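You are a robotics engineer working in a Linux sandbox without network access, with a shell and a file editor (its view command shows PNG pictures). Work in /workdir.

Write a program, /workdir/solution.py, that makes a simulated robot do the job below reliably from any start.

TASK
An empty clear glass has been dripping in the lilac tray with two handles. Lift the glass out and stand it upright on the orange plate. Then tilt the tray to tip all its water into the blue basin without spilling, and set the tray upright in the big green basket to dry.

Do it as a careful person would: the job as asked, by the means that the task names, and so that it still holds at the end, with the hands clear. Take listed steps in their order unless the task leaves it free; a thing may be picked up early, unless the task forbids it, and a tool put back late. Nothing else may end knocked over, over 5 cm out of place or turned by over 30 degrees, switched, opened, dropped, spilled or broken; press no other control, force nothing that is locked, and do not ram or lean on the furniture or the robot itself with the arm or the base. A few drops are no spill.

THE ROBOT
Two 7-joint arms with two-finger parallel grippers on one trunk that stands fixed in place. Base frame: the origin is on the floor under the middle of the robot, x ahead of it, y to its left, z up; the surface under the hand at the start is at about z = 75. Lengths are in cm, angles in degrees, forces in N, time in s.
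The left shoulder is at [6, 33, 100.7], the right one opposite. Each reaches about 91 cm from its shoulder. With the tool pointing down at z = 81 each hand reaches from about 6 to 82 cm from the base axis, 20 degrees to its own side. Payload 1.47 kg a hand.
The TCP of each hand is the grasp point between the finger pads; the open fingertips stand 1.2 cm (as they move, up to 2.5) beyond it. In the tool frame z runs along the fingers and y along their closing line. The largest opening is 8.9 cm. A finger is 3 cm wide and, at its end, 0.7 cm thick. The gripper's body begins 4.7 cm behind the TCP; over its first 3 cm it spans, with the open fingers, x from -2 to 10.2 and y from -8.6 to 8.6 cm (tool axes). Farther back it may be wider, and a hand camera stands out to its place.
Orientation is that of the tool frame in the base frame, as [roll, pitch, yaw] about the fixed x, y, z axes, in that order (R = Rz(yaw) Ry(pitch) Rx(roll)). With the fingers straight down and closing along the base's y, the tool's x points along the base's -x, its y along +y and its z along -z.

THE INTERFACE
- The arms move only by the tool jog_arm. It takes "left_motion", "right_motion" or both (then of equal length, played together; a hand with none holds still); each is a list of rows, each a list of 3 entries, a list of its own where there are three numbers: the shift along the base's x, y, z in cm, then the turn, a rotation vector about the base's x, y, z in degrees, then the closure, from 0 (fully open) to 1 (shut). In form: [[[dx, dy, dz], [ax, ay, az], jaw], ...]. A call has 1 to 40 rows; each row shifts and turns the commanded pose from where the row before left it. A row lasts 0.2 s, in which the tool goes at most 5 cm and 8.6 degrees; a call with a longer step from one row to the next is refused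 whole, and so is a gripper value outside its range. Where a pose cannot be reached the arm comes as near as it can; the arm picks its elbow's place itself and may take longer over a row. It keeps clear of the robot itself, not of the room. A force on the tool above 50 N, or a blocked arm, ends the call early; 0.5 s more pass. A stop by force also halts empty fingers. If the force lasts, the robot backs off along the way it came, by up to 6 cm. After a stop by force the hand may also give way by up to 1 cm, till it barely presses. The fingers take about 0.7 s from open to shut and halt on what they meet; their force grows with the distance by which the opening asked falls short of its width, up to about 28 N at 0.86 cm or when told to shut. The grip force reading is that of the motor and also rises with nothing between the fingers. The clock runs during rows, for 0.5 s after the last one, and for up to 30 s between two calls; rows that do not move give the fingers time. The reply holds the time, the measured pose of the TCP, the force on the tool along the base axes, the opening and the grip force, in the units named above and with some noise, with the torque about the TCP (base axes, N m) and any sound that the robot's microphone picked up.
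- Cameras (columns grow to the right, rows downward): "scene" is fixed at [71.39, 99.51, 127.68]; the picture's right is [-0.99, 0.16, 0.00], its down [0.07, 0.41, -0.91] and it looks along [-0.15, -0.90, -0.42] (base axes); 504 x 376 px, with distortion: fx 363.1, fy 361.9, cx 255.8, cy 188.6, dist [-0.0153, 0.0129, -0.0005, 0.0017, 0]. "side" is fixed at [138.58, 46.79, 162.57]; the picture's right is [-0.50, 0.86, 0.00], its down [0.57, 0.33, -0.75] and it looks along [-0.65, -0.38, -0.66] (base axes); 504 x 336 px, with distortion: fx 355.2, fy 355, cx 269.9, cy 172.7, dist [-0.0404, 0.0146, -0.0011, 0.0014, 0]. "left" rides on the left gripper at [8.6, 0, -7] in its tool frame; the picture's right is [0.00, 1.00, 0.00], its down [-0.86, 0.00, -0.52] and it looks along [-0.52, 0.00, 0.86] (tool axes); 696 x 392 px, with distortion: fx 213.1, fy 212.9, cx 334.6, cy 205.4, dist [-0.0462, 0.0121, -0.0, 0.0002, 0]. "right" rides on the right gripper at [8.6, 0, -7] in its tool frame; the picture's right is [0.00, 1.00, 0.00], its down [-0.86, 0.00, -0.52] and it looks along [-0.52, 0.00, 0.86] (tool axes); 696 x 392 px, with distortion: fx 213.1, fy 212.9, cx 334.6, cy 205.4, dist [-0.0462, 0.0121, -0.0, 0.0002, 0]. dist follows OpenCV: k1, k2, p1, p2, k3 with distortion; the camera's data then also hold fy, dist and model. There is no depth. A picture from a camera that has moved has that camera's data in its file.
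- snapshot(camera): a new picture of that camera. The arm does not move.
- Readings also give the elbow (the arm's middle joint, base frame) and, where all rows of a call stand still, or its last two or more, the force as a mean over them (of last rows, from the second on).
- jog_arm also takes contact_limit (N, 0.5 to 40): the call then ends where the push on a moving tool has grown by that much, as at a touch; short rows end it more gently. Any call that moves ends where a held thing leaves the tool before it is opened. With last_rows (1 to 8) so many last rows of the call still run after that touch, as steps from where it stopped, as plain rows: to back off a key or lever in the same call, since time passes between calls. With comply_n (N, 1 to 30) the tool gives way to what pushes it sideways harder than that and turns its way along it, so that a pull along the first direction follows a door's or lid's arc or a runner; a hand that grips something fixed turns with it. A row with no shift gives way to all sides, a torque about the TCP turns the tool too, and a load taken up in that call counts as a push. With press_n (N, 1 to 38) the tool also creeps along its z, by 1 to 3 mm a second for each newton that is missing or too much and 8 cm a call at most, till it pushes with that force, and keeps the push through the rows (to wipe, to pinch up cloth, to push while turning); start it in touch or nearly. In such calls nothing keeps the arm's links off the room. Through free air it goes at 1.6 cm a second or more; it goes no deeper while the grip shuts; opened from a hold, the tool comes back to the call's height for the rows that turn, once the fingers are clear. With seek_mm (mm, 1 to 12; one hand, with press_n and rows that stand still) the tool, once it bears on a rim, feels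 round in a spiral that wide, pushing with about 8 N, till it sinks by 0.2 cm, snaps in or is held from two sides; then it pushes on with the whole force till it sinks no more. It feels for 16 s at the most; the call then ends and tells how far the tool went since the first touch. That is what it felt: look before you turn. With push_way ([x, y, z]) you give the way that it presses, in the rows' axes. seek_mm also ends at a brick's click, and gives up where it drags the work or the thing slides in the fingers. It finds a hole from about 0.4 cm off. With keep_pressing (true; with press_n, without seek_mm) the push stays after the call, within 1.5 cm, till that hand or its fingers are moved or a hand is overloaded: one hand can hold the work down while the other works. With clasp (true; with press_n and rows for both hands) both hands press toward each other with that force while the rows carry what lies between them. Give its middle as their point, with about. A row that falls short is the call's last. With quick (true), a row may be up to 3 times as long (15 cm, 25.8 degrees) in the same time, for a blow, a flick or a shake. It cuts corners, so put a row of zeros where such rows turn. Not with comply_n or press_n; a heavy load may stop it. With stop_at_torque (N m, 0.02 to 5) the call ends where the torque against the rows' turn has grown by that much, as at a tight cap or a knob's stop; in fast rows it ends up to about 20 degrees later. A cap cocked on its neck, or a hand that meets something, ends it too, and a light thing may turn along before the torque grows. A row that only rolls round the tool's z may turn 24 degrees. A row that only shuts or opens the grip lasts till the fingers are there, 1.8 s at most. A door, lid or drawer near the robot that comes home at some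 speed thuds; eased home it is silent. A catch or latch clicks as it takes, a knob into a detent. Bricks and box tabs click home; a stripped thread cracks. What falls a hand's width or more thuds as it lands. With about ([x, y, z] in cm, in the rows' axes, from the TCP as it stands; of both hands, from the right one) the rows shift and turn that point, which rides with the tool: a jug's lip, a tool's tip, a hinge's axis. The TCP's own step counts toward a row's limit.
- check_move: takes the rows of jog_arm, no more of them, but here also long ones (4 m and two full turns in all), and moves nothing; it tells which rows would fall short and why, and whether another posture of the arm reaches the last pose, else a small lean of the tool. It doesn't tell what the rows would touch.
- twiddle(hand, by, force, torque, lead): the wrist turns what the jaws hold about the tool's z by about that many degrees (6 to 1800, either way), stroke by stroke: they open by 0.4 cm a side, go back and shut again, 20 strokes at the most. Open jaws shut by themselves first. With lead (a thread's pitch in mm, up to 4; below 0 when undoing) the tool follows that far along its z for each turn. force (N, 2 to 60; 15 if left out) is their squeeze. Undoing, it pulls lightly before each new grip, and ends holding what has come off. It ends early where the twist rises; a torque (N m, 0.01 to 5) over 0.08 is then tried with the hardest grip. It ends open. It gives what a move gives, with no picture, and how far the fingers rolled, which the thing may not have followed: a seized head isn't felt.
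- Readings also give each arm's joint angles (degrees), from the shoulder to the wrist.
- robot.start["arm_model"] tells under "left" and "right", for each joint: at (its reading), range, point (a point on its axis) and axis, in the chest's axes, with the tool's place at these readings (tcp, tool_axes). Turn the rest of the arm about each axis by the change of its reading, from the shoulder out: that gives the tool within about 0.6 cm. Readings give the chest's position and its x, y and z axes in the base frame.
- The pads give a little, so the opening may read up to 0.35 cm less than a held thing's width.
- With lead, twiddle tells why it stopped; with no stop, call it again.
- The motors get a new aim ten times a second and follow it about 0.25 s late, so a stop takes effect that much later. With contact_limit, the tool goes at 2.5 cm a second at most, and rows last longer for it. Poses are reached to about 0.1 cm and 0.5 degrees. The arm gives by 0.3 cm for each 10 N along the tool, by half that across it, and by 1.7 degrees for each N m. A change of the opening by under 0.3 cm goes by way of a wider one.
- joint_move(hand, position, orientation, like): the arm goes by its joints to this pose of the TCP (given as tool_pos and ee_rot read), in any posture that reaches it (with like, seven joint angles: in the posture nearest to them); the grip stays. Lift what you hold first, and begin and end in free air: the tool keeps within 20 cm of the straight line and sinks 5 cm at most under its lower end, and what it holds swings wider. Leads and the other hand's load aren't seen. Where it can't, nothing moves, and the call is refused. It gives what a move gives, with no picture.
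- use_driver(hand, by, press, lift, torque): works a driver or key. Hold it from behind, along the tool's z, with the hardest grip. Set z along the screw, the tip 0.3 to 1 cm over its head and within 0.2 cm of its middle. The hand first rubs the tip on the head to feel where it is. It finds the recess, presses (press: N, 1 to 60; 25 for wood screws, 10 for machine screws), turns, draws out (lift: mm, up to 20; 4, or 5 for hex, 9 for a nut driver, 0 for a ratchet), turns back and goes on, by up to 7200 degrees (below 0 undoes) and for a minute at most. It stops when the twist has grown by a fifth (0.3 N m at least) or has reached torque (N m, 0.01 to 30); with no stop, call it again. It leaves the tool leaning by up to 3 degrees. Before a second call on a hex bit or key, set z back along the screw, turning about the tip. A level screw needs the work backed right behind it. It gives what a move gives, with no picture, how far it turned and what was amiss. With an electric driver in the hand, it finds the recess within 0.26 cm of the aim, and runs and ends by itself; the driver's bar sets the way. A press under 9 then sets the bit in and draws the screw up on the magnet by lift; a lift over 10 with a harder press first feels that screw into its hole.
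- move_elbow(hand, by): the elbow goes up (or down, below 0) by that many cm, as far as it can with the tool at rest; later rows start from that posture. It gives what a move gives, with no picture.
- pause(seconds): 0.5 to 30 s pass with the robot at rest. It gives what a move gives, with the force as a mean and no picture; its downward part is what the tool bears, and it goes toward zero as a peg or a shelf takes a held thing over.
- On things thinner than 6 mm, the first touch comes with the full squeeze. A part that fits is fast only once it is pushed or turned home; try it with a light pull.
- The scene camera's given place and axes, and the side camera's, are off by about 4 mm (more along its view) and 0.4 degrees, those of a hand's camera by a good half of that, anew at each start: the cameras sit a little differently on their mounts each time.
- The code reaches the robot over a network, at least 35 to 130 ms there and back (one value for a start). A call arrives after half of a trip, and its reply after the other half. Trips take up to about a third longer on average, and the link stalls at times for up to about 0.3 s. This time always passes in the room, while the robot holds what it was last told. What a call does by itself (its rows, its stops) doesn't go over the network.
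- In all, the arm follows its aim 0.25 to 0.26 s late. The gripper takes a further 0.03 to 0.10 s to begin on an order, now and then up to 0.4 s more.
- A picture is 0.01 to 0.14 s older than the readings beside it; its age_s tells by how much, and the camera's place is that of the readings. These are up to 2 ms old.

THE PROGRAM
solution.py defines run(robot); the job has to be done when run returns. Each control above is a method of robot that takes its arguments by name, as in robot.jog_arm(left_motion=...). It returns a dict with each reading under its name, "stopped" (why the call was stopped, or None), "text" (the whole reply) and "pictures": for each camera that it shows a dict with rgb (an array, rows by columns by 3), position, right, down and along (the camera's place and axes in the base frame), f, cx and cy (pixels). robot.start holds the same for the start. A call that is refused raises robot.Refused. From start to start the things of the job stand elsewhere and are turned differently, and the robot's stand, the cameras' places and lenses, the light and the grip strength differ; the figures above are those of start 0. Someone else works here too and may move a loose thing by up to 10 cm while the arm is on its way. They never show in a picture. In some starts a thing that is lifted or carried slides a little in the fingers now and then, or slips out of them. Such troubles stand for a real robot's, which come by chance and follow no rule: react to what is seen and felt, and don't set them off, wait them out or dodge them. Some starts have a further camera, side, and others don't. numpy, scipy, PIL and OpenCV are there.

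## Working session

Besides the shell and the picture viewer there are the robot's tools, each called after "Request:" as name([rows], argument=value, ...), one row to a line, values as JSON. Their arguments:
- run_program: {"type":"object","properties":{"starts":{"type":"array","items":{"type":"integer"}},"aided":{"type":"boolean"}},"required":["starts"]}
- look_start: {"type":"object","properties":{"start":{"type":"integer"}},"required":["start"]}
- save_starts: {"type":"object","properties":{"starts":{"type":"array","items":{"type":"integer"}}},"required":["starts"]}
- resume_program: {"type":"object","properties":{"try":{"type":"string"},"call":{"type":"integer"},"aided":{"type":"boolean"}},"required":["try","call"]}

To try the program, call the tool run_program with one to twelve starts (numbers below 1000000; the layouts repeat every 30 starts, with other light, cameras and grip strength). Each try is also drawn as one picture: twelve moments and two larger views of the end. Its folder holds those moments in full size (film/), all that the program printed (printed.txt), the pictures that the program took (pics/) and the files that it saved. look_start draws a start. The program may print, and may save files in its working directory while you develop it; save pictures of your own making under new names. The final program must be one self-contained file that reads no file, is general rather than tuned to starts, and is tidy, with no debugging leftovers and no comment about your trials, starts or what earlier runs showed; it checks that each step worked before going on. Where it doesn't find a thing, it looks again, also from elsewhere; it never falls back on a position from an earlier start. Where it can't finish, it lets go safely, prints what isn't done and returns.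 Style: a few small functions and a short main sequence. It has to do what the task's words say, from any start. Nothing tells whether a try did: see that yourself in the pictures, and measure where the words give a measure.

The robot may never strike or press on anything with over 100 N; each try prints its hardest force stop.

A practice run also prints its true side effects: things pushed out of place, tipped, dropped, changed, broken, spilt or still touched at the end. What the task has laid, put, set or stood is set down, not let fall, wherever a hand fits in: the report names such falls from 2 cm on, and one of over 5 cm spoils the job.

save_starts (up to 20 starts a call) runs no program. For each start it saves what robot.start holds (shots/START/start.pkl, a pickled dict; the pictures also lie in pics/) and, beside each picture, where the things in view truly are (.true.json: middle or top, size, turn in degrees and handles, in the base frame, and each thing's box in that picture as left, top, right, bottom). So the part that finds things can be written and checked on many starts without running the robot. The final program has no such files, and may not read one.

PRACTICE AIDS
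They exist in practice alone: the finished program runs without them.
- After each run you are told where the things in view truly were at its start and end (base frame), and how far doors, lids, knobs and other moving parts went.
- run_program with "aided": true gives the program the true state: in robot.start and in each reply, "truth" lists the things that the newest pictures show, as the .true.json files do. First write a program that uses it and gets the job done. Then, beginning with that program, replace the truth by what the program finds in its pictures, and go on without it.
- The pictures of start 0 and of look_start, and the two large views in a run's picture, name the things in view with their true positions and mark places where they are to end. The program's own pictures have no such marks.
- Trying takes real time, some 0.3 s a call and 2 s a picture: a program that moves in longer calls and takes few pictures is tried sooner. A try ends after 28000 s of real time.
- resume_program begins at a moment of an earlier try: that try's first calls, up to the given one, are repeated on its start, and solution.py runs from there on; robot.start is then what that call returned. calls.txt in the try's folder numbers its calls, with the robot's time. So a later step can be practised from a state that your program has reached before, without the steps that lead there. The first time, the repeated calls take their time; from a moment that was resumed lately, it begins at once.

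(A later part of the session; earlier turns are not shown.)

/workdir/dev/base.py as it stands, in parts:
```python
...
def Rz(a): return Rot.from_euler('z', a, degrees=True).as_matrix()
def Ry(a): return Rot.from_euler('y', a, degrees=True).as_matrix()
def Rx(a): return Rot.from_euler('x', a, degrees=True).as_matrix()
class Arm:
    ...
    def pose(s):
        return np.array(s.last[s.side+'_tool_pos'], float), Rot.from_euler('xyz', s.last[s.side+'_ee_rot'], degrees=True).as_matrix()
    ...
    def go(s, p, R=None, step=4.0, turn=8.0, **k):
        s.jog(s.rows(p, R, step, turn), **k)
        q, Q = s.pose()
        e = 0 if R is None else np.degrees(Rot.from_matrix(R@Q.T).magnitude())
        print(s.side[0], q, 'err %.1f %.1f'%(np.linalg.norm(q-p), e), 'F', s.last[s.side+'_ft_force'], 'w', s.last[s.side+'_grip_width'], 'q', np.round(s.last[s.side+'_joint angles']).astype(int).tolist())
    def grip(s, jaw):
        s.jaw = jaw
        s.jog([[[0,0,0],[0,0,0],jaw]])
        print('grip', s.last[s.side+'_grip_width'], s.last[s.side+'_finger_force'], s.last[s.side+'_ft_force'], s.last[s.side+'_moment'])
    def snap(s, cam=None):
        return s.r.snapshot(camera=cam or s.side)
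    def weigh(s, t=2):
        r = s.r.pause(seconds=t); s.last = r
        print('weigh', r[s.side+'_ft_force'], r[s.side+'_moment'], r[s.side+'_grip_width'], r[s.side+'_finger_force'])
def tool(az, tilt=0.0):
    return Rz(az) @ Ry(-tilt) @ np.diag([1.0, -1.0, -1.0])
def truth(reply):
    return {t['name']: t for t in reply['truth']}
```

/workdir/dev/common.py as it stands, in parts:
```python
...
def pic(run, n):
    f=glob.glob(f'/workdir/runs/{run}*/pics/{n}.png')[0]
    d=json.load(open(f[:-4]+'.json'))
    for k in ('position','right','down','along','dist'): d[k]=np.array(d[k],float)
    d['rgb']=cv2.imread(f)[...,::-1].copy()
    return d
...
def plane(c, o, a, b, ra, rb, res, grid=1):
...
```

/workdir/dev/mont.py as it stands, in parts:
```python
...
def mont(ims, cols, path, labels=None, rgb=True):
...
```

View /workdir/dev/v/m1.png

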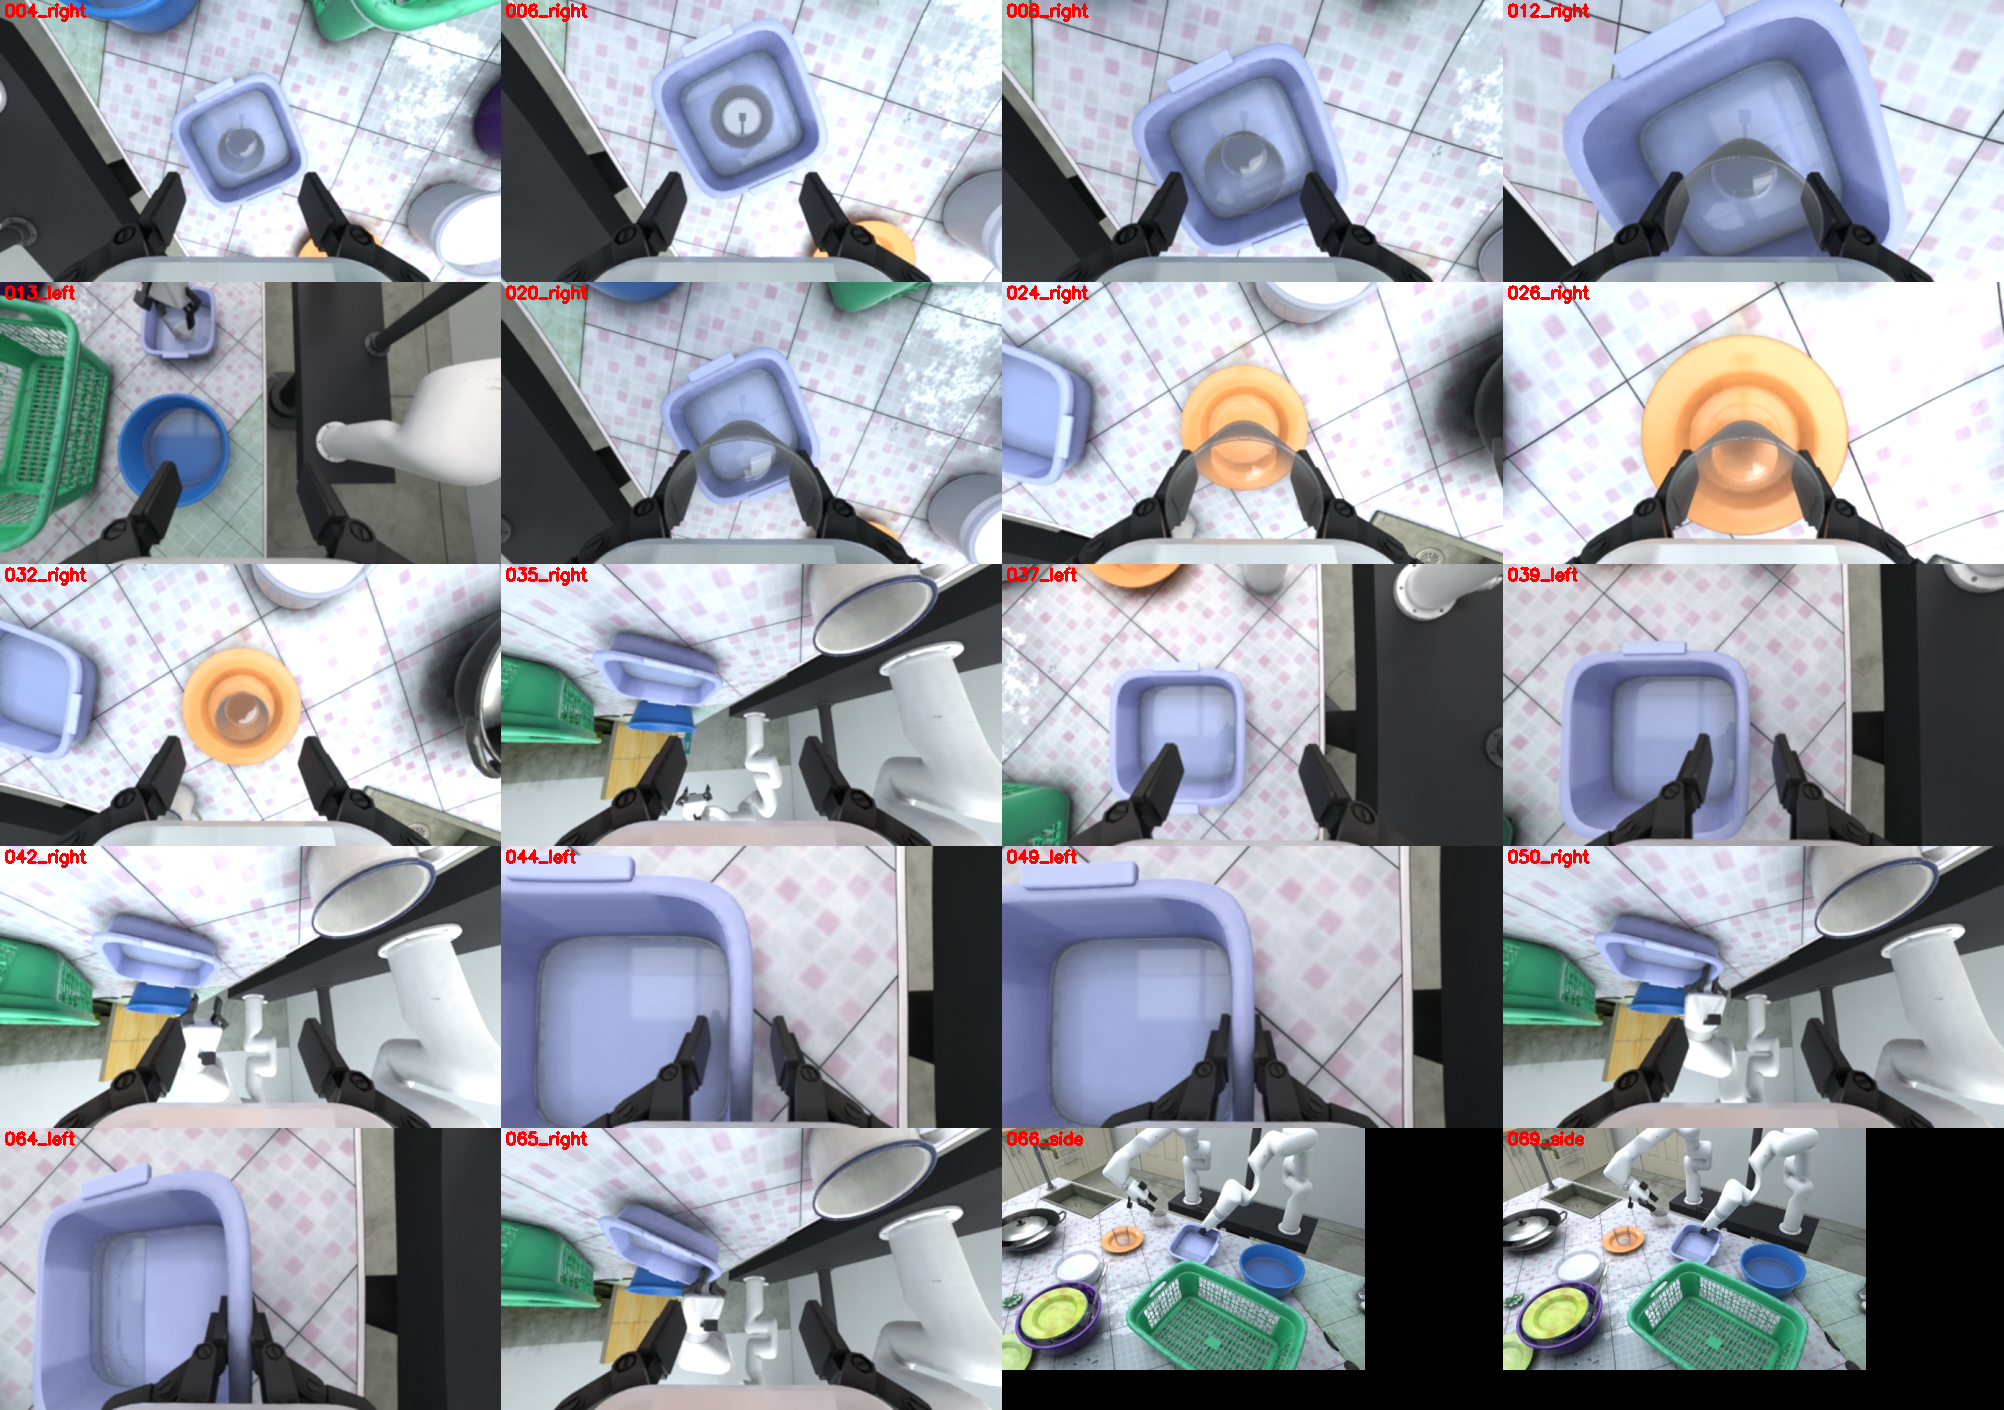

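```bash
cd /workdir; grep -n "" runs/004_start0/calls.txt | sed -n 22,34p; cat >> dev/base.py <<'E'
def wall(az, tilt, roll):
    return Rz(az) @ Rx(roll) @ Ry(-tilt) @ np.diag([1.0, -1.0, -1.0])
E
cat dev/base.py > solution.py; cat >> solution.py <<'E'
def run(robot):
    L, R = Arm(robot,'left'), Arm(robot,'right')
    def tr():
        t=truth(robot.snapshot(camera='side'))['deep tray']; print('   TRAY', t['centre'], t['yaw'], t['tilt'], t['foot_top_z']); return t
    t=tr()
    L.jaw=0.5
    for tilt, roll, d, zz in [(32,16,0,79.6),(32,12,0,79.6),(20,14,-3,79.4),(20,14,-5,79.4),(0,14,0,79)]:
        c=np.array(t['centre']); print('=====',tilt,roll,d,zz)
        H = wall(270+t['yaw'],tilt,roll)
        at = np.array([c[0],c[1],zz])+Rz(t['yaw'])@[-10.15,-d,0]
        L.go(at+[-2,0,8], H)
        L.go(at, H, contact_limit=4)
        L.grip(1); L.weigh(1); tr()
        L.go(at+[-1,0,6], H, step=1); L.weigh(); tr(); L.snap()
        L.go(at+[0,0,0], H, step=.5); 
        L.grip(0.5); t=tr()
        L.go(at+[-2,0,8], H)
    L.jaw=0.85
    L.go([50,10,105], tool(0,0))
    R.go([50,-22,108], tool(-90,-62)); R.snap()
    L.go([50,10,105], tool(270,0)); R.snap()
    L.go([70,15,100], tool(0,32)); R.go([60,-18,104], tool(-90,-62)); R.snap()
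E
```

```text
22:22 31.2 s snapshot
23:23 33.9 s jog_arm
24:24 36.4 s pause
25:25 37.8 s jog_arm
26:26 39.3 s jog_arm
27:27 39.4 s snapshot
28:28 42.7 s jog_arm
29:29 42.8 s snapshot
30:30 45.6 s jog_arm
31:31 45.6 s snapshot
32:32 46.7 s jog_arm
33:33 46.8 s snapshot
34:34 49.4 s pause
```

Request:
resume_program(try="runs/004_start0", call=30, aided=true)

```text
start 0: the program ran to its end; ended at 150 s after 74 calls; force stops 0; side effects: none; picture: runs/005_start0/film.png
truly, at the start (base frame, cm): tumbler middle [55.0, -3.0, 80.0], turned -90.0 degrees; deep plate middle [65.0, -41.7, 76.5], turned -38.0 degrees; deep tray middle [55.0, -3.0, 78.1], turned 0.0 degrees; rinsing basin middle [52.7, 35.0, 80.3], turned -89.0 degrees; basket top [93.5, 27.9, 75.7], turned 175.0 degrees; enamel mug middle [40.0, -36.5, 79.0], turned -90.0 degrees
truly, at the end (base frame, cm): tumbler middle [65.0, -41.8, 80.0], turned -135.0 degrees; deep plate middle [65.0, -41.7, 76.5], turned -38.0 degrees; deep tray middle [55.0, -0.6, 78.1], turned 14.0 degrees; rinsing basin middle [52.7, 35.0, 80.3], turned -89.0 degrees; basket top [93.5, 27.9, 75.7], turned 175.0 degrees; dish basket middle [93.5, 27.9, 83.3], turned 175.0 degrees; enamel mug middle [40.0, -36.5, 79.0], turned -90.0 degrees
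7.2
   TRAY [53.7, -2.7, 83.7] 2.0 4 [79.9, 87.6]
l [44.69 -0.2  79.53] err 0.2 0.8 F [0.4, -0.1, -0.4] w 1.51 q [42, 17, 3, 136, 49, 5, -96]
grip 4.43 0.1 [-0.9, -0.2, 0.5] [0.02, 0.01, 0.01]
   TRAY [54.8, -2.8, 78.1] 2.0 0 [75.0, 81.1]
l [4.256e+01 3.000e-02 8.738e+01] err 0.2 0.5 F [-0.7, -0.2, -0.6] w 4.43 q [52, 1, -9, 142, 22, 14, -70]
===== 20 14 -5 79.4
l [42.55  1.84 87.46] err 0.1 0.4 F [1.2, -0.3, 0.3] w 4.43 q [51, -1, -10, 144, 23, 14, -71]
l [44.4   1.76 79.38] err 0.1 0.3 F [-0.2, 0.3, 0.4] w 4.43 q [42, 15, 2, 138, 54, 5, -100]
grip 1.57 27.1 [-0.5, 0.1, -0.2] [0.12, -0.09, -0.05]
weigh [-0.5, 0.4, 0.2] [0.11, -0.06, -0.03] 1.57 27.2
   TRAY [55.2, -0.8, 78.1] 13.0 0 [75.0, 81.2]
l [43.58  1.86 85.44] err 0.1 0.3 F [-0.2, 0.3, -0.9] w 1.53 q [50, 4, -9, 142, 29, 12, -77]
weigh [0.1, 0.3, -2.1] [0.06, 0.29, 0.0] 1.53 27.7
   TRAY [54.1, -0.6, 83.0] 14.0 6 [78.4, 87.5]
l [44.47  1.74 79.46] err 0.1 0.3 F [-0.1, -0.1, -0.3] w 1.57 q [45, 15, -1, 138, 56, 5, -101]
grip 4.49 0.1 [-0.4, 0.8, 0.2] [0.02, -0.02, -0.01]
   TRAY [55.3, -0.7, 78.1] 14.0 0 [75.0, 81.1]
l [42.56  2.   87.34] err 0.2 0.1 F [-0.1, -0.6, 1.0] w 4.49 q [54, -1, -13, 144, 22, 14, -70]
===== 0 14 0 79
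l [43.39 -3.11 87.02] err 0.1 0.3 F [0.5, 0.9, 0.3] w 4.49 q [60, 12, -12, 121, -15, 41, -17]
l [45.56 -3.35 79.21] err 0.3 0.3 F [0.7, -0.2, 0.1] w 4.49 q [57, 24, -12, 120, -14, 30, -18]
grip 1.28 25.9 [-0.4, 0.9, 0.4] [-0.05, 0.21, 0.0]
weigh [0.4, 0.5, 0.5] [-0.08, 0.15, 0.0] 1.28 25.4
   TRAY [55.2, -0.7, 78.2] 14.0 0 [75.0, 81.4]
l [44.44 -3.18 84.96] err 0.0 0.4 F [-0.2, 0.0, -1.6] w 1.28 q [60, 16, -13, 120, -15, 38, -18]
weigh [-0.5, 0.2, -2.5] [-0.06, 0.15, -0.01] 1.28 25.8
   TRAY [54.1, -0.6, 84.1] 14.0 1 [80.8, 87.5]
l [45.38 -3.2  79.06] err 0.1 0.2 F [-0.4, 1.1, 2.4] w 1.28 q [58, 24, -13, 120, -14, 30, -17]
grip 4.49 0.1 [0.5, 0.8, 0.2] [-0.02, -0.02, 0.0]
   TRAY [55.0, -0.6, 78.1] 14.0 0 [75.0, 81.1]
l [43.53 -3.14 86.84] err 0.2 0.1 F [0.1, -0.4, -0.5] w 4.49 q [59, 13, -12, 121, -15, 41, -17]
l [ 49.85   9.96 105.01] err 0.2 0.4 F [-0.1, 0.8, -0.7] w 1.38 q [48, 3, -21, 100, 1, 77, 27]
r [ 50.11 -22.06 108.09] err 0.2 0.3 F [-0.1, -0.3, 0.1] w 8.86 q [40, -4, -53, 117, 57, 87, 64]
l [ 50.12   9.94 105.04] err 0.1 0.2 F [0.6, 0.4, 1.4] w 1.38 q [44, 4, -16, 99, 1, 77, -63]
l [70.04 15.1  99.98] err 0.1 0.4 F [-0.2, 0.7, 0.3] w 1.38 q [47, 20, -33, 102, 3, 30, 16]
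r [ 59.86 -17.93 104.02] err 0.2 0.2 F [-0.8, 0.4, -0.4] w 8.86 q [35, 24, -51, 100, 76, 96, 59]
```

```bash
cd /workdir/dev; grep -v "^l\|^r" ../runs/005_start0/printed.txt | head -30| cut -c1-200; ls ../runs/005_start0/pics/*right.png | xargs -n1 basename | tr '\n' ' '; python3 -c "
from common import *; from mont import *
ns=sorted(os.path.basename(f)[:-4] for f in glob.glob('/workdir/runs/005*/pics/*right.png'))[-3:]
a=plane(pic('005',ns[0]),[49.85,9.96,105.01],[1,0,0],[0,0,-1],(-20,14),(-34,5),.06)
b=plane(pic('005',ns[1]),[50.12,9.94,105.04],[1,0,0],[0,0,-1],(-20,14),(-34,5),.06)
c=plane(pic('005',ns[2]),[70.04,15.1,99.98],[1,0,0],[0,0,-1],(-34,12),(-34,5),.06)
cv2.imwrite('v/m1.png',np.hstack([a,b,c])[...,::-1])
"
```

```text
   TRAY [55.0, -3.0, 78.1] 0.0 0 [75.0, 81.1]
===== 32 16 0 79.6
grip 1.34 27.3 [0.4, -1.1, 1.0] [0.01, -0.05, 0.01]
weigh [-0.1, 0.8, 0.3] [-0.06, -0.05, -0.01] 1.34 27.6
   TRAY [55.0, -3.0, 78.1] 0.0 0 [75.0, 81.1]
weigh [-0.2, 0.0, -2.6] [0.01, 0.26, -0.04] 1.34 28.1
   TRAY [53.6, -3.4, 83.4] 0.0 4 [79.5, 87.4]
grip 4.4 0.0 [0.3, -0.2, -0.1] [-0.01, 0.0, -0.01]
   TRAY [54.9, -3.2, 78.1] 0.0 0 [75.0, 81.1]
===== 32 12 0 79.6
grip 1.36 27.6 [0.2, 0.6, -0.7] [0.0, -0.04, 0.02]
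weigh [-0.5, 0.0, -0.1] [-0.02, -0.07, 0.02] 1.36 28.6
   TRAY [54.9, -3.2, 78.1] 0.0 0 [75.0, 81.2]
weigh [-0.2, -0.1, -2.6] [0.03, 0.21, -0.04] 1.36 27.3
   TRAY [54.0, -3.1, 83.7] 0.0 0 [80.6, 86.9]
grip 4.37 0.0 [-0.7, -0.6, 0.0] [0.0, 0.0, -0.01]
   TRAY [54.9, -3.1, 78.1] 0.0 0 [75.0, 81.1]
===== 20 14 -3 79.4
grip 1.56 25.6 [0.1, -0.8, 0.6] [-0.09, -0.1, -0.04]
weigh [-1.0, -0.8, -0.1] [-0.06, -0.05, 0.0] 1.56 25.9
   TRAY [55.0, -2.7, 78.1] 2.0 0 [75.0, 81.3]
weigh [-0.6, -0.6, -1.5] [0.06, 0.22, -0.01] 1.42 27.2
   TRAY [53.7, -2.7, 83.7] 2.0 4 [79.9, 87.6]
grip 4.43 0.1 [-0.9, -0.2, 0.5] [0.02, 0.01, 0.01]
   TRAY [54.8, -2.8, 78.1] 2.0 0 [75.0, 81.1]
===== 20 14 -5 79.4
grip 1.57 27.1 [-0.5, 0.1, -0.2] [0.12, -0.09, -0.05]
weigh [-0.5, 0.4, 0.2] [0.11, -0.06, -0.03] 1.57 27.2
   TRAY [55.2, -0.8, 78.1] 13.0 0 [75.0, 81.2]
weigh [0.1, 0.3, -2.1] [0.06, 0.29, 0.0] 1.53 27.7
122_right.png 124_right.png 128_right.png 
```

View /workdir/dev/v/m1.png

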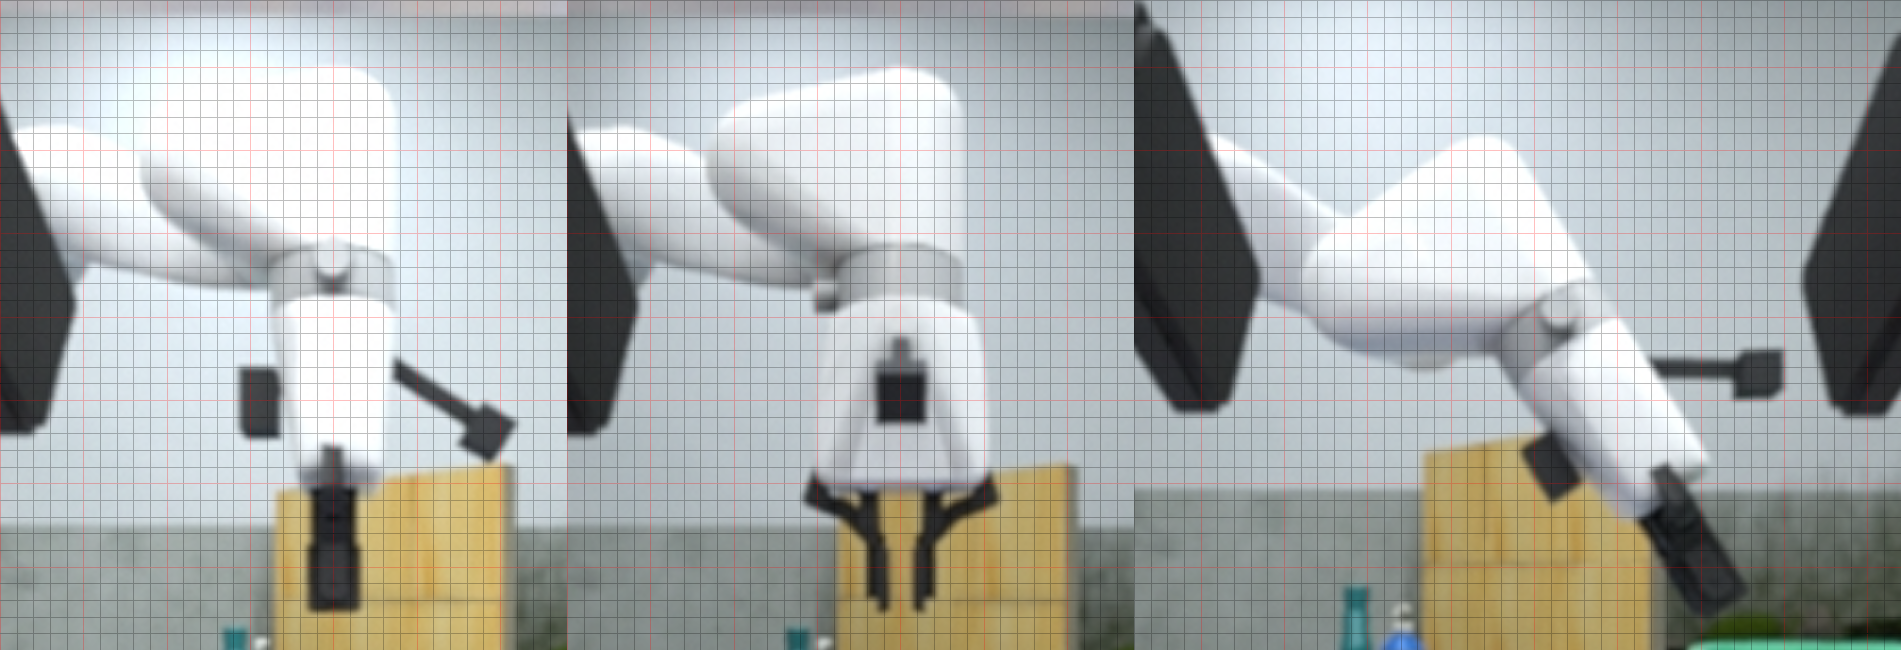

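```bash
cd /workdir; cat dev/base.py > solution.py; cat >> solution.py <<'E'
def run(robot):
    L, R = Arm(robot,'left'), Arm(robot,'right')
    def bk():
        t=truth(robot.snapshot(camera='side'))['basket']; return np.array(t['top']), t['yaw']
    import io, contextlib
    c,yaw=bk()
    L.jaw=1
    # tool leans to the basket's left wall and forward
    H = Rz(yaw-90) @ Rx(22) @ Ry(-25) @ np.diag([1.0,-1,-1])
    n = Rz(yaw-90)@[0,1,0]; f = Rz(yaw-90)@[1,0,0]
    corners=np.array([[a,b,2.55] for a in (-1.5,1.5) for b in (-.7,.7)])@H.T
    k=corners[np.argmax(corners@(n+[0,0,-.25]))]; print(k)
    L.go([55,36,108], H)
    L.go(c*[1,1,0]-6*f+[0,0,102], H)
    for z in (91,89.5,88,86.5,85,83,81,79,77.5):
        with contextlib.redirect_stdout(io.StringIO()):
            guess=12.5+(z-76)*.29
            L.go(c*[1,1,0]-5*f+(guess-2.5)*n+[0,0,z]-k, H)
            L.go(c*[1,1,0]-5*f+(guess+2.2)*n+[0,0,z]-k, H, step=.2, contact_limit=2)
            p,Q=L.pose(); st=L.last['stopped']; F=L.last['left_ft_force']
            c,yaw2=bk()
            L.go(p-2*n,H)
        tip=p+k-c
        print('z %.1f  n %.2f  f %.2f'%(tip[2]+c[2], tip@n, tip@f), bool(st), F, c, yaw2)
    low=corners[np.argmin(corners[:,2])]
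    L.go(c*[1,1,0]-5*f+[0,0,78]-low,H); L.go(c*[1,1,0]-5*f+[0,0,74.5]-low,H,step=.2,contact_limit=2); print('floor', L.pose()[0]+low-c*[1,1,0])
    L.go(c*[1,1,0]-5*f+[0,0,100],H)
    for d in (17,18,19,20):
        with contextlib.redirect_stdout(io.StringIO()):
            L.go(c*[1,1,0]-8*f+d*n+[0,0,95]-low,H); L.go(c*[1,1,0]-8*f+d*n+[0,0,90]-low,H,step=.2,contact_limit=2); p=L.pose()[0]
            L.go(c*[1,1,0]-8*f+d*n+[0,0,95]-low,H)
        print('rim', d, (p+low-c)@n, (p+low)[2])
    L.go([68,36,106], tool(0,32)); L.snap()
    L.go([80,36,100], tool(0,32)); L.snap()
    L.go([80,36,86], tool(0,32)); L.snap()
    print(robot.check_move(left_motion=[[[0,0,10],[0,0,0],1],[[20,0,0],[0,0,0],1]]))
    print(robot.check_move(left_motion=[[[0,0,10],[0,0,0],1],[[-20,0,0],[0,0,0],1]]))
E
```

```text
(no output)
```

Request:
run_program(starts=[6], aided=true)

```text
start 6: the program ran to its end; ended at 112 s after 62 calls; force stops 0; side effects: none; picture: runs/006_start6/film.png
truly, at the start (base frame, cm): tumbler middle [55.0, -3.0, 80.0], turned -90.0 degrees; deep plate middle [57.3, -39.9, 76.5], turned -179.0 degrees; deep tray middle [55.0, -3.0, 78.1], turned 0.0 degrees; rinsing basin middle [40.5, 30.9, 80.3], turned -107.0 degrees; basket top [88.1, 35.8, 75.7], turned 93.0 degrees
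truly, at the end (base frame, cm): tumbler middle [55.0, -3.0, 80.0], turned -90.0 degrees; deep plate middle [57.3, -39.9, 76.5], turned -179.0 degrees; deep tray middle [55.0, -3.0, 78.1], turned 0.0 degrees; rinsing basin middle [40.5, 30.9, 80.3], turned -107.0 degrees; basket top [87.6, 37.9, 75.7], turned 90.0 degrees; dish basket middle [87.6, 37.9, 83.3], turned 90.0 degrees
  37.44 100.23] err 0.3 0.2 F [0.1, -0.1, -0.3] w 0.0 q [2, 46, 1, 55, -28, 58, 11]
rim 17 16.998002755610607 91.1172075753205
rim 18 18.073863391672013 91.39720757532051
rim 19 18.909048683928848 91.39720757532051
rim 20 19.89241586405019 90.6172075753205
l [ 68.1   35.66 105.79] err 0.4 0.3 F [0.2, -0.2, 0.5] w 0.0 q [-16, 6, 13, 108, 0, 34, -3]
l [ 80.01  36.53 100.28] err 0.6 0.2 F [0.4, -0.1, 0.2] w 0.0 q [-11, 32, 11, 80, -6, 36, 0]
l [80.22 35.53 85.74] err 0.6 0.1 F [-0.4, -0.3, 0.4] w 0.0 q [-8, 43, 8, 88, -8, 18, 3]
{'stopped': None, 'text': 'left hand would fall short: row 2 (row 2: the arm is stretched; short by 10.7 cm and 0.0 degrees; no clear posture reaches the last pose from here)', 'left hand would fall short': 'row 2 (row 2: the arm is stretched; short by 10.7 cm and 0.0 degrees; no clear posture reaches the last pose from here)', 'truth': [{'name': 'tumbler', 'centre': [55.0, -3.0, 80.0], 'size': [8.0, 7.8, 9.2], 'yaw': -90.0, 'tilt': 0, 'foot_top_z': [75.4, 84.6]}, {'name': 'deep plate', 'centre': [57.3, -39.9, 76.5], 'size': [22.4, 22.4, 3.1], 'yaw': -179.0, 'tilt': 0, 'foot_top_z': [75.0, 78.1]}, {'name': 'deep tray', 'centre': [55.0, -3.0, 78.1], 'size': [22.2, 24.2, 6.2], 'yaw': 0.0, 'tilt': 0, 'foot_top_z': [75.0, 81.1]}, {'name': 'rinsing basin', 'centre': [40.5, 30.9, 80.3], 'size': [28.0, 28.0, 10.6], 'yaw': -107.0, 'tilt': 0, 'foot_top_z': [75.0, 85.6]}, {'name':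 'basket', 'top': [87.6, 37.9, 75.7], 'size': [25.0, 39.0], 'yaw': 90.0}, {'name': 'dish basket', 'centre': [87.6, 37.9, 83.3], 'size': [37.4, 53.4, 16.6], 'yaw': 90.0, 'tilt': 0, 'foot_top_z': [75.0, 91.6]}], 'pictures': {}}
{'stopped': None, 'text': 'every row is in reach', 'every row is in reach': '', 'truth': [{'name': 'tumbler', 'centre': [55.0, -3.0, 80.0], 'size': [8.0, 7.8, 9.2], 'yaw': -90.0, 'tilt': 0, 'foot_top_z': [75.4, 84.6]}, {'name': 'deep plate', 'centre': [57.3, -39.9, 76.5], 'size': [22.4, 22.4, 3.1], 'yaw': -179.0, 'tilt': 0, 'foot_top_z': [75.0, 78.1]}, {'name': 'deep tray', 'centre': [55.0, -3.0, 78.1], 'size': [22.2, 24.2, 6.2], 'yaw': 0.0, 'tilt': 0, 'foot_top_z': [75.0, 81.1]}, {'name': 'rinsing basin', 'centre': [40.5, 30.9, 80.3], 'size': [28.0, 28.0, 10.6], 'yaw': -107.0, 'tilt': 0, 'foot_top_z': [75.0, 85.6]}, {'name': 'basket', 'top': [87.6, 37.9, 75.7], 'size': [25.0, 39.0], 'yaw': 90.0}, {'name': 'dish basket', 'centre': [87.6, 37.9, 83.3], 'size': [37.4, 53.4, 16.6], 'yaw': 90.0, 'tilt': 0, 'foot_top_z': [75.0, 91.6]}], 'pictures': {}}
```

```bash
cd /workdir/dev; head -22 ../runs/006_start6/printed.txt | cut -c1-200; python3 -c "
from common import *; from mont import *
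ns=sorted(os.path.basename(f)[:-4] for f in glob.glob('/workdir/runs/006*/pics/*left.png'))[-3:]
a=plane(pic('006',ns[0]),[87.6,37.9,91.3],[0,1,0],[-1,0,0],(-24,24),(-14,30),.075,grid=2.5)
b=plane(pic('006',ns[1]),[87.6,37.9,75.7],[0,1,0],[-1,0,0],(-24,24),(-20,24),.075,grid=2.5)
c=plane(pic('006',ns[1]),[87.6,37.9,86.5],[0,1,0],[-1,0,0],(-24,24),(-14,30),.075,grid=2.5)
mont([a,b,c],3,'v/m1.png')
"
```

```text
[-0.3731046   1.73510081 -2.46834319]
l [ 55.27  36.01 108.1 ] err 0.3 0.2 F [0.0, -0.2, 0.0] w 0.0 q [-7, -15, 10, 123, -27, 50, 15]
l [ 81.76  35.42 101.97] err 0.4 0.2 F [0.1, -0.2, 0.6] w 0.0 q [-1, 44, 10, 56, -35, 61, 15]
z 90.8  n 16.95  f -4.71 True [-1.6, 0.5, -0.7] [88.  36.1 75.7] 92.0
z 89.6  n 16.87  f -4.81 True [-0.6, -0.5, 0.4] [87.9 36.6 75.7] 91.0
z 88.1  n 16.65  f -4.90 True [0.6, -0.4, -0.5] [87.9 36.6 75.7] 91.0
z 86.5  n 15.97  f -4.93 True [0.8, 0.1, -0.2] [87.9 36.7 75.7] 91.0
z 84.9  n 15.44  f -4.78 True [0.5, 0.1, 0.2] [87.8 37.  75.7] 91.0
z 82.9  n 15.08  f -5.02 True [-0.2, -0.7, 0.6] [87.7 37.4 75.7] 90.0
z 81.0  n 14.94  f -5.09 True [-0.3, -0.1, 0.7] [87.6 37.6 75.7] 90.0
z 78.8  n 13.98  f -5.08 True [0.2, -0.5, -1.7] [87.6 37.8 75.7] 90.0
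z 77.5  n 13.82  f -5.01 True [0.4, -0.2, 0.1] [87.6 37.9 75.7] 90.0
l [82.77 36.74 80.78] err 0.5 0.2 F [0.6, -0.6, 0.6] w 0.0 q [3, 57, -2, 66, -34, 37, 24]
STOP stopped in row 16 (left hand): the force on the tool changed by as much as was asked; the commanded pose now lies on the row's line, as far along as the tool got
l [82.93 37.31 78.53] err 1.0 0.3 F [-0.7, -0.1, 0.3] w 0.0 q [2, 60, -3, 65, -35, 35, 25]
floor [-4.97516953 -0.15117764 75.53720758]
l [ 82.62  37.44 100.23] err 0.3 0.2 F [0.1, -0.1, -0.3] w 0.0 q [2, 46, 1, 55, -28, 58, 11]
rim 17 16.998002755610607 91.1172075753205
rim 18 18.073863391672013 91.39720757532051
rim 19 18.909048683928848 91.39720757532051
rim 20 19.89241586405019 90.6172075753205
l [ 68.1   35.66 105.79] err 0.4 0.3 F [0.2, -0.2, 0.5] w 0.0 q [-16, 6, 13, 108, 0, 34, -3]
```

View /workdir/dev/v/m1.png

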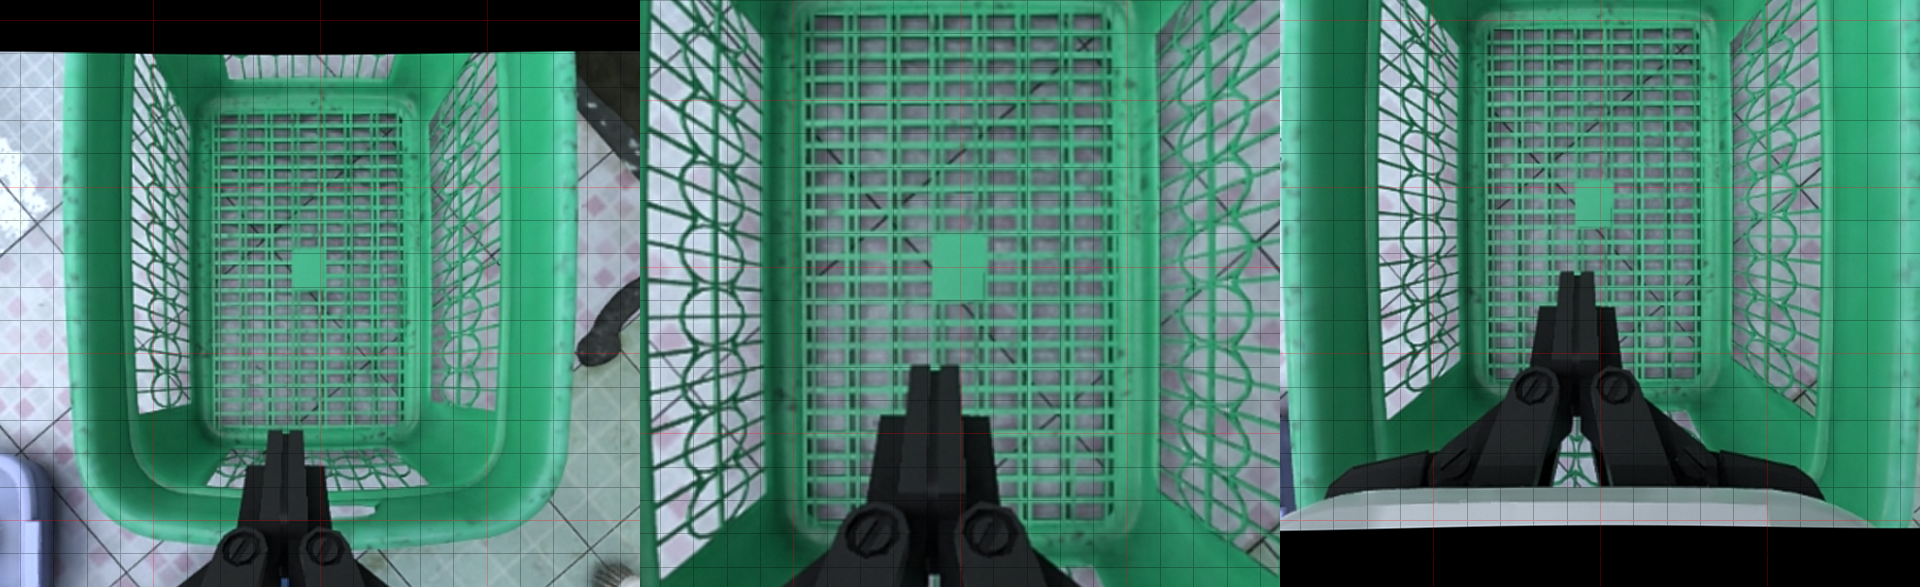

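```bash
cd /workdir/dev; cat > plan0.py <<'E'
from common import *
from base import *
SH=np.array([6,33,100.7])
HAND=np.array([[sx*1.5,sy*3.0,z] for sx in(-1,1) for sy in(-1,1) for z in (2.5,-1.5)]+
 [[sx*1.3,sy*6.3,-4.5] for sx in(-1,1) for sy in(-1,1)]+
 [[a*np.sign(np.cos(t))*abs(np.cos(t))**p,b*np.sign(np.sin(t))*abs(np.sin(t))**p,z] for a,b,z,p in[(2.3,4.9,-4.7,.5),(2.8,5.2,-8,.5),(3.2,5,-11,.55),(3.6,4.6,-14,.6),(3.8,3.9,-16,1),(3.8,3.8,-18.5,1)] for t in np.arange(12)*np.pi/6]+
 [[-5.6,sy*1.5,z] for sy in(-1,1) for z in(-7.8,-12)]+[[10.8,sy*1.5,-8] for sy in(-1,1)])
def rr(p,hx,hy,r):
    qx=np.abs(p[...,0])-hx+r; qy=np.abs(p[...,1])-hy+r
    return np.hypot(np.maximum(qx,0),np.maximum(qy,0))+np.minimum(np.maximum(qx,qy),0)-r
def gap(P,b):
    p=(P-[b[0],b[1],0])@Rz(b[2]); h=np.clip(p[...,2],75.7,91.6)-75.7
    d=-rr(p,13.4+.235*h,20.5+.28*h,4+.1*h)
    up=np.maximum(p[...,2]-91.6,0)
    side=np.where(d>0,d,np.minimum(d+2.2,0))
    return np.where(up>0,np.hypot(side,up),d)
t=np.arange(24)*np.pi/12
def sq(h,n): return np.stack([h*np.sign(np.cos(t))*abs(np.cos(t))**(2/n),h*np.sign(np.sin(t))*abs(np.sin(t))**(2/n)],-1)
TRAY=np.vstack([np.c_[sq(9.4,6),np.full(24,0)],np.c_[sq(11,6),np.full(24,5.4)],[[sx*12.1,sy*3.75,6] for sx in(-1,1) for sy in(-1,1)]])
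def plan(b,th,gz=4.6):
    best=(-9,)
    A,B=np.meshgrid(np.arange(-4,4.1,.25),np.arange(-12,12.1,1)); off=np.stack([A.ravel(),B.ravel(),0*A.ravel()],-1)
    C=off@Rz(b[2]).T+[b[0],b[1],75.7]
    for az in range(-75,50,5):
        H=wall(az,th,13); tcp=C+Rz(az)@[0,-10.15,gz]
        ct=gap(C[:,None]+TRAY@Rz(az).T,b).min(1)
        ch=gap(tcp[:,None]+HAND@H.T,b).min(1)
        p7=tcp-24.7*H[:,2]; e=SH-p7; e-=np.outer(e@H[:,2],H[:,2]); e/=np.linalg.norm(e,axis=1)[:,None]
        W=p7+7.6*e; cr=64.9-np.linalg.norm(W-SH,axis=1)
        side=np.cross(e,H[:,2])
        cw=np.min([gap(W+k*side,b) for k in(-3,0,3)],0)-4.6
        cw=np.minimum(cw,gap(p7+3.5*H[:,2]+3.5*e,b)-3.2)
        m=np.min([ct,ch,cr,cw],0); s=np.minimum(m,2.5)-.02*np.linalg.norm(off,axis=1)-.003*abs(az)
        i=s.argmax()
        if s[i]>best[0]: best=(s[i],m[i],az,off[i,:2],ct[i],ch[i],cr[i],cw[i])
    return best
if __name__=='__main__':
  for s in (0,21,8,1,28,20,6,27,5):
    k=truth(s)['basket']; b=(k['top'][0],k['top'][1],(k['yaw']+90)%180-90)
    print(s,b,' | '.join('%d: %.1f az%d (%.1f,%.0f)'%(th,r[1],r[2],*r[3]) for th in(0,10,15,20,25,30) for r in [plan(b,th)]))
E
python3 plan0.py
```

```text
Traceback (most recent call last):
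  File "/workdir/dev/plan0.py", line 39, in <module>
    k=truth(s)['basket']; b=(k['top'][0],k['top'][1],(k['yaw']+90)%180-90)
      ~~~~~^^^
  File "/workdir/dev/base.py", line 42, in truth
    return {t['name']: t for t in reply['truth']}
                                  ~~~~~^^^^^^^^^
TypeError: 'int' object is not subscriptable
```

```bash
cd /workdir/dev; sed -i 's/^from common import \*/from base import */; 2s/^from base import \*/from common import */' plan0.py; head -3 plan0.py; time python3 plan0.py
```

```text
from base import *
from common import *
SH=np.array([6,33,100.7])
0 (93.5, 27.9, -5.0) 0: -1.1 az-75 (0.5,1) | 10: -0.2 az-55 (-0.8,0) | 15: 0.3 az-55 (0.0,0) | 20: 0.5 az-45 (0.0,1) | 25: 0.5 az-35 (-0.2,0) | 30: 0.9 az-30 (0.2,5)
21 (93.9, 29.5, -13.0) 0: -0.5 az-65 (-1.2,-5) | 10: 0.3 az-60 (-0.5,-3) | 15: 0.6 az-60 (0.0,-1) | 20: 0.9 az-45 (-0.2,-5) | 25: 1.2 az-40 (0.0,-3) | 30: 1.4 az-30 (-0.5,-2)
8 (92.4, 23.4, 7.0) 0: -0.2 az-75 (2.0,8) | 10: 0.3 az-50 (0.8,8) | 15: 0.6 az-40 (0.0,7) | 20: 0.6 az-35 (0.2,6) | 25: 0.7 az-25 (0.2,7) | 30: 0.8 az-20 (0.5,7)
1 (90.0, 20.0, 0.0) 0: 0.2 az-65 (1.2,7) | 10: 0.8 az-45 (0.0,7) | 15: 0.8 az-45 (0.0,0) | 20: 1.2 az-30 (0.0,7) | 25: 1.4 az-25 (0.0,6) | 30: 1.6 az-15 (-0.5,8)
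28 (94.7, 38.1, -17.0) 0: 0.2 az-70 (-0.2,-7) | 10: 0.8 az-65 (0.0,-5) | 15: 1.1 az-50 (0.0,-7) | 20: 1.3 az-45 (0.0,-5) | 25: 1.6 az-40 (0.0,-4) | 30: 1.6 az-35 (0.0,-1)
20 (91.3, 32.5, -6.0) 0: 0.2 az-60 (-0.2,0) | 10: 0.8 az-50 (0.0,0) | 15: 1.1 az-40 (0.0,0) | 20: 1.3 az-35 (0.0,0) | 25: 1.7 az-25 (-0.2,0) | 30: 1.5 az-20 (-0.5,0)
6 (88.1, 35.8, -87.0) 0: 2.2 az-75 (0.0,0) | 10: 2.2 az-75 (0.0,0) | 15: 2.2 az-75 (0.0,0) | 20: 2.2 az-75 (0.0,0) | 25: 2.2 az-75 (0.0,0) | 30: 2.2 az-75 (0.0,2)
27 (91.3, 36.7, 86.0) 0: 1.7 az-75 (0.2,0) | 10: 1.9 az-75 (0.0,0) | 15: 1.9 az-75 (0.0,0) | 20: 1.9 az-75 (0.0,0) | 25: 1.9 az-75 (0.0,0) | 30: 1.9 az-75 (0.0,2)
5 (85.0, 20.0, 0.0) 0: 0.9 az-50 (0.0,0) | 10: 1.4 az-25 (0.0,7) | 15: 1.8 az-20 (0.0,7) | 20: 2.2 az-15 (0.0,6) | 25: 2.2 az-10 (0.0,5) | 30: 1.8 az-15 (-0.2,0)
real	0m27.297s
user	0m18.248s
sys	0m9.218s
```

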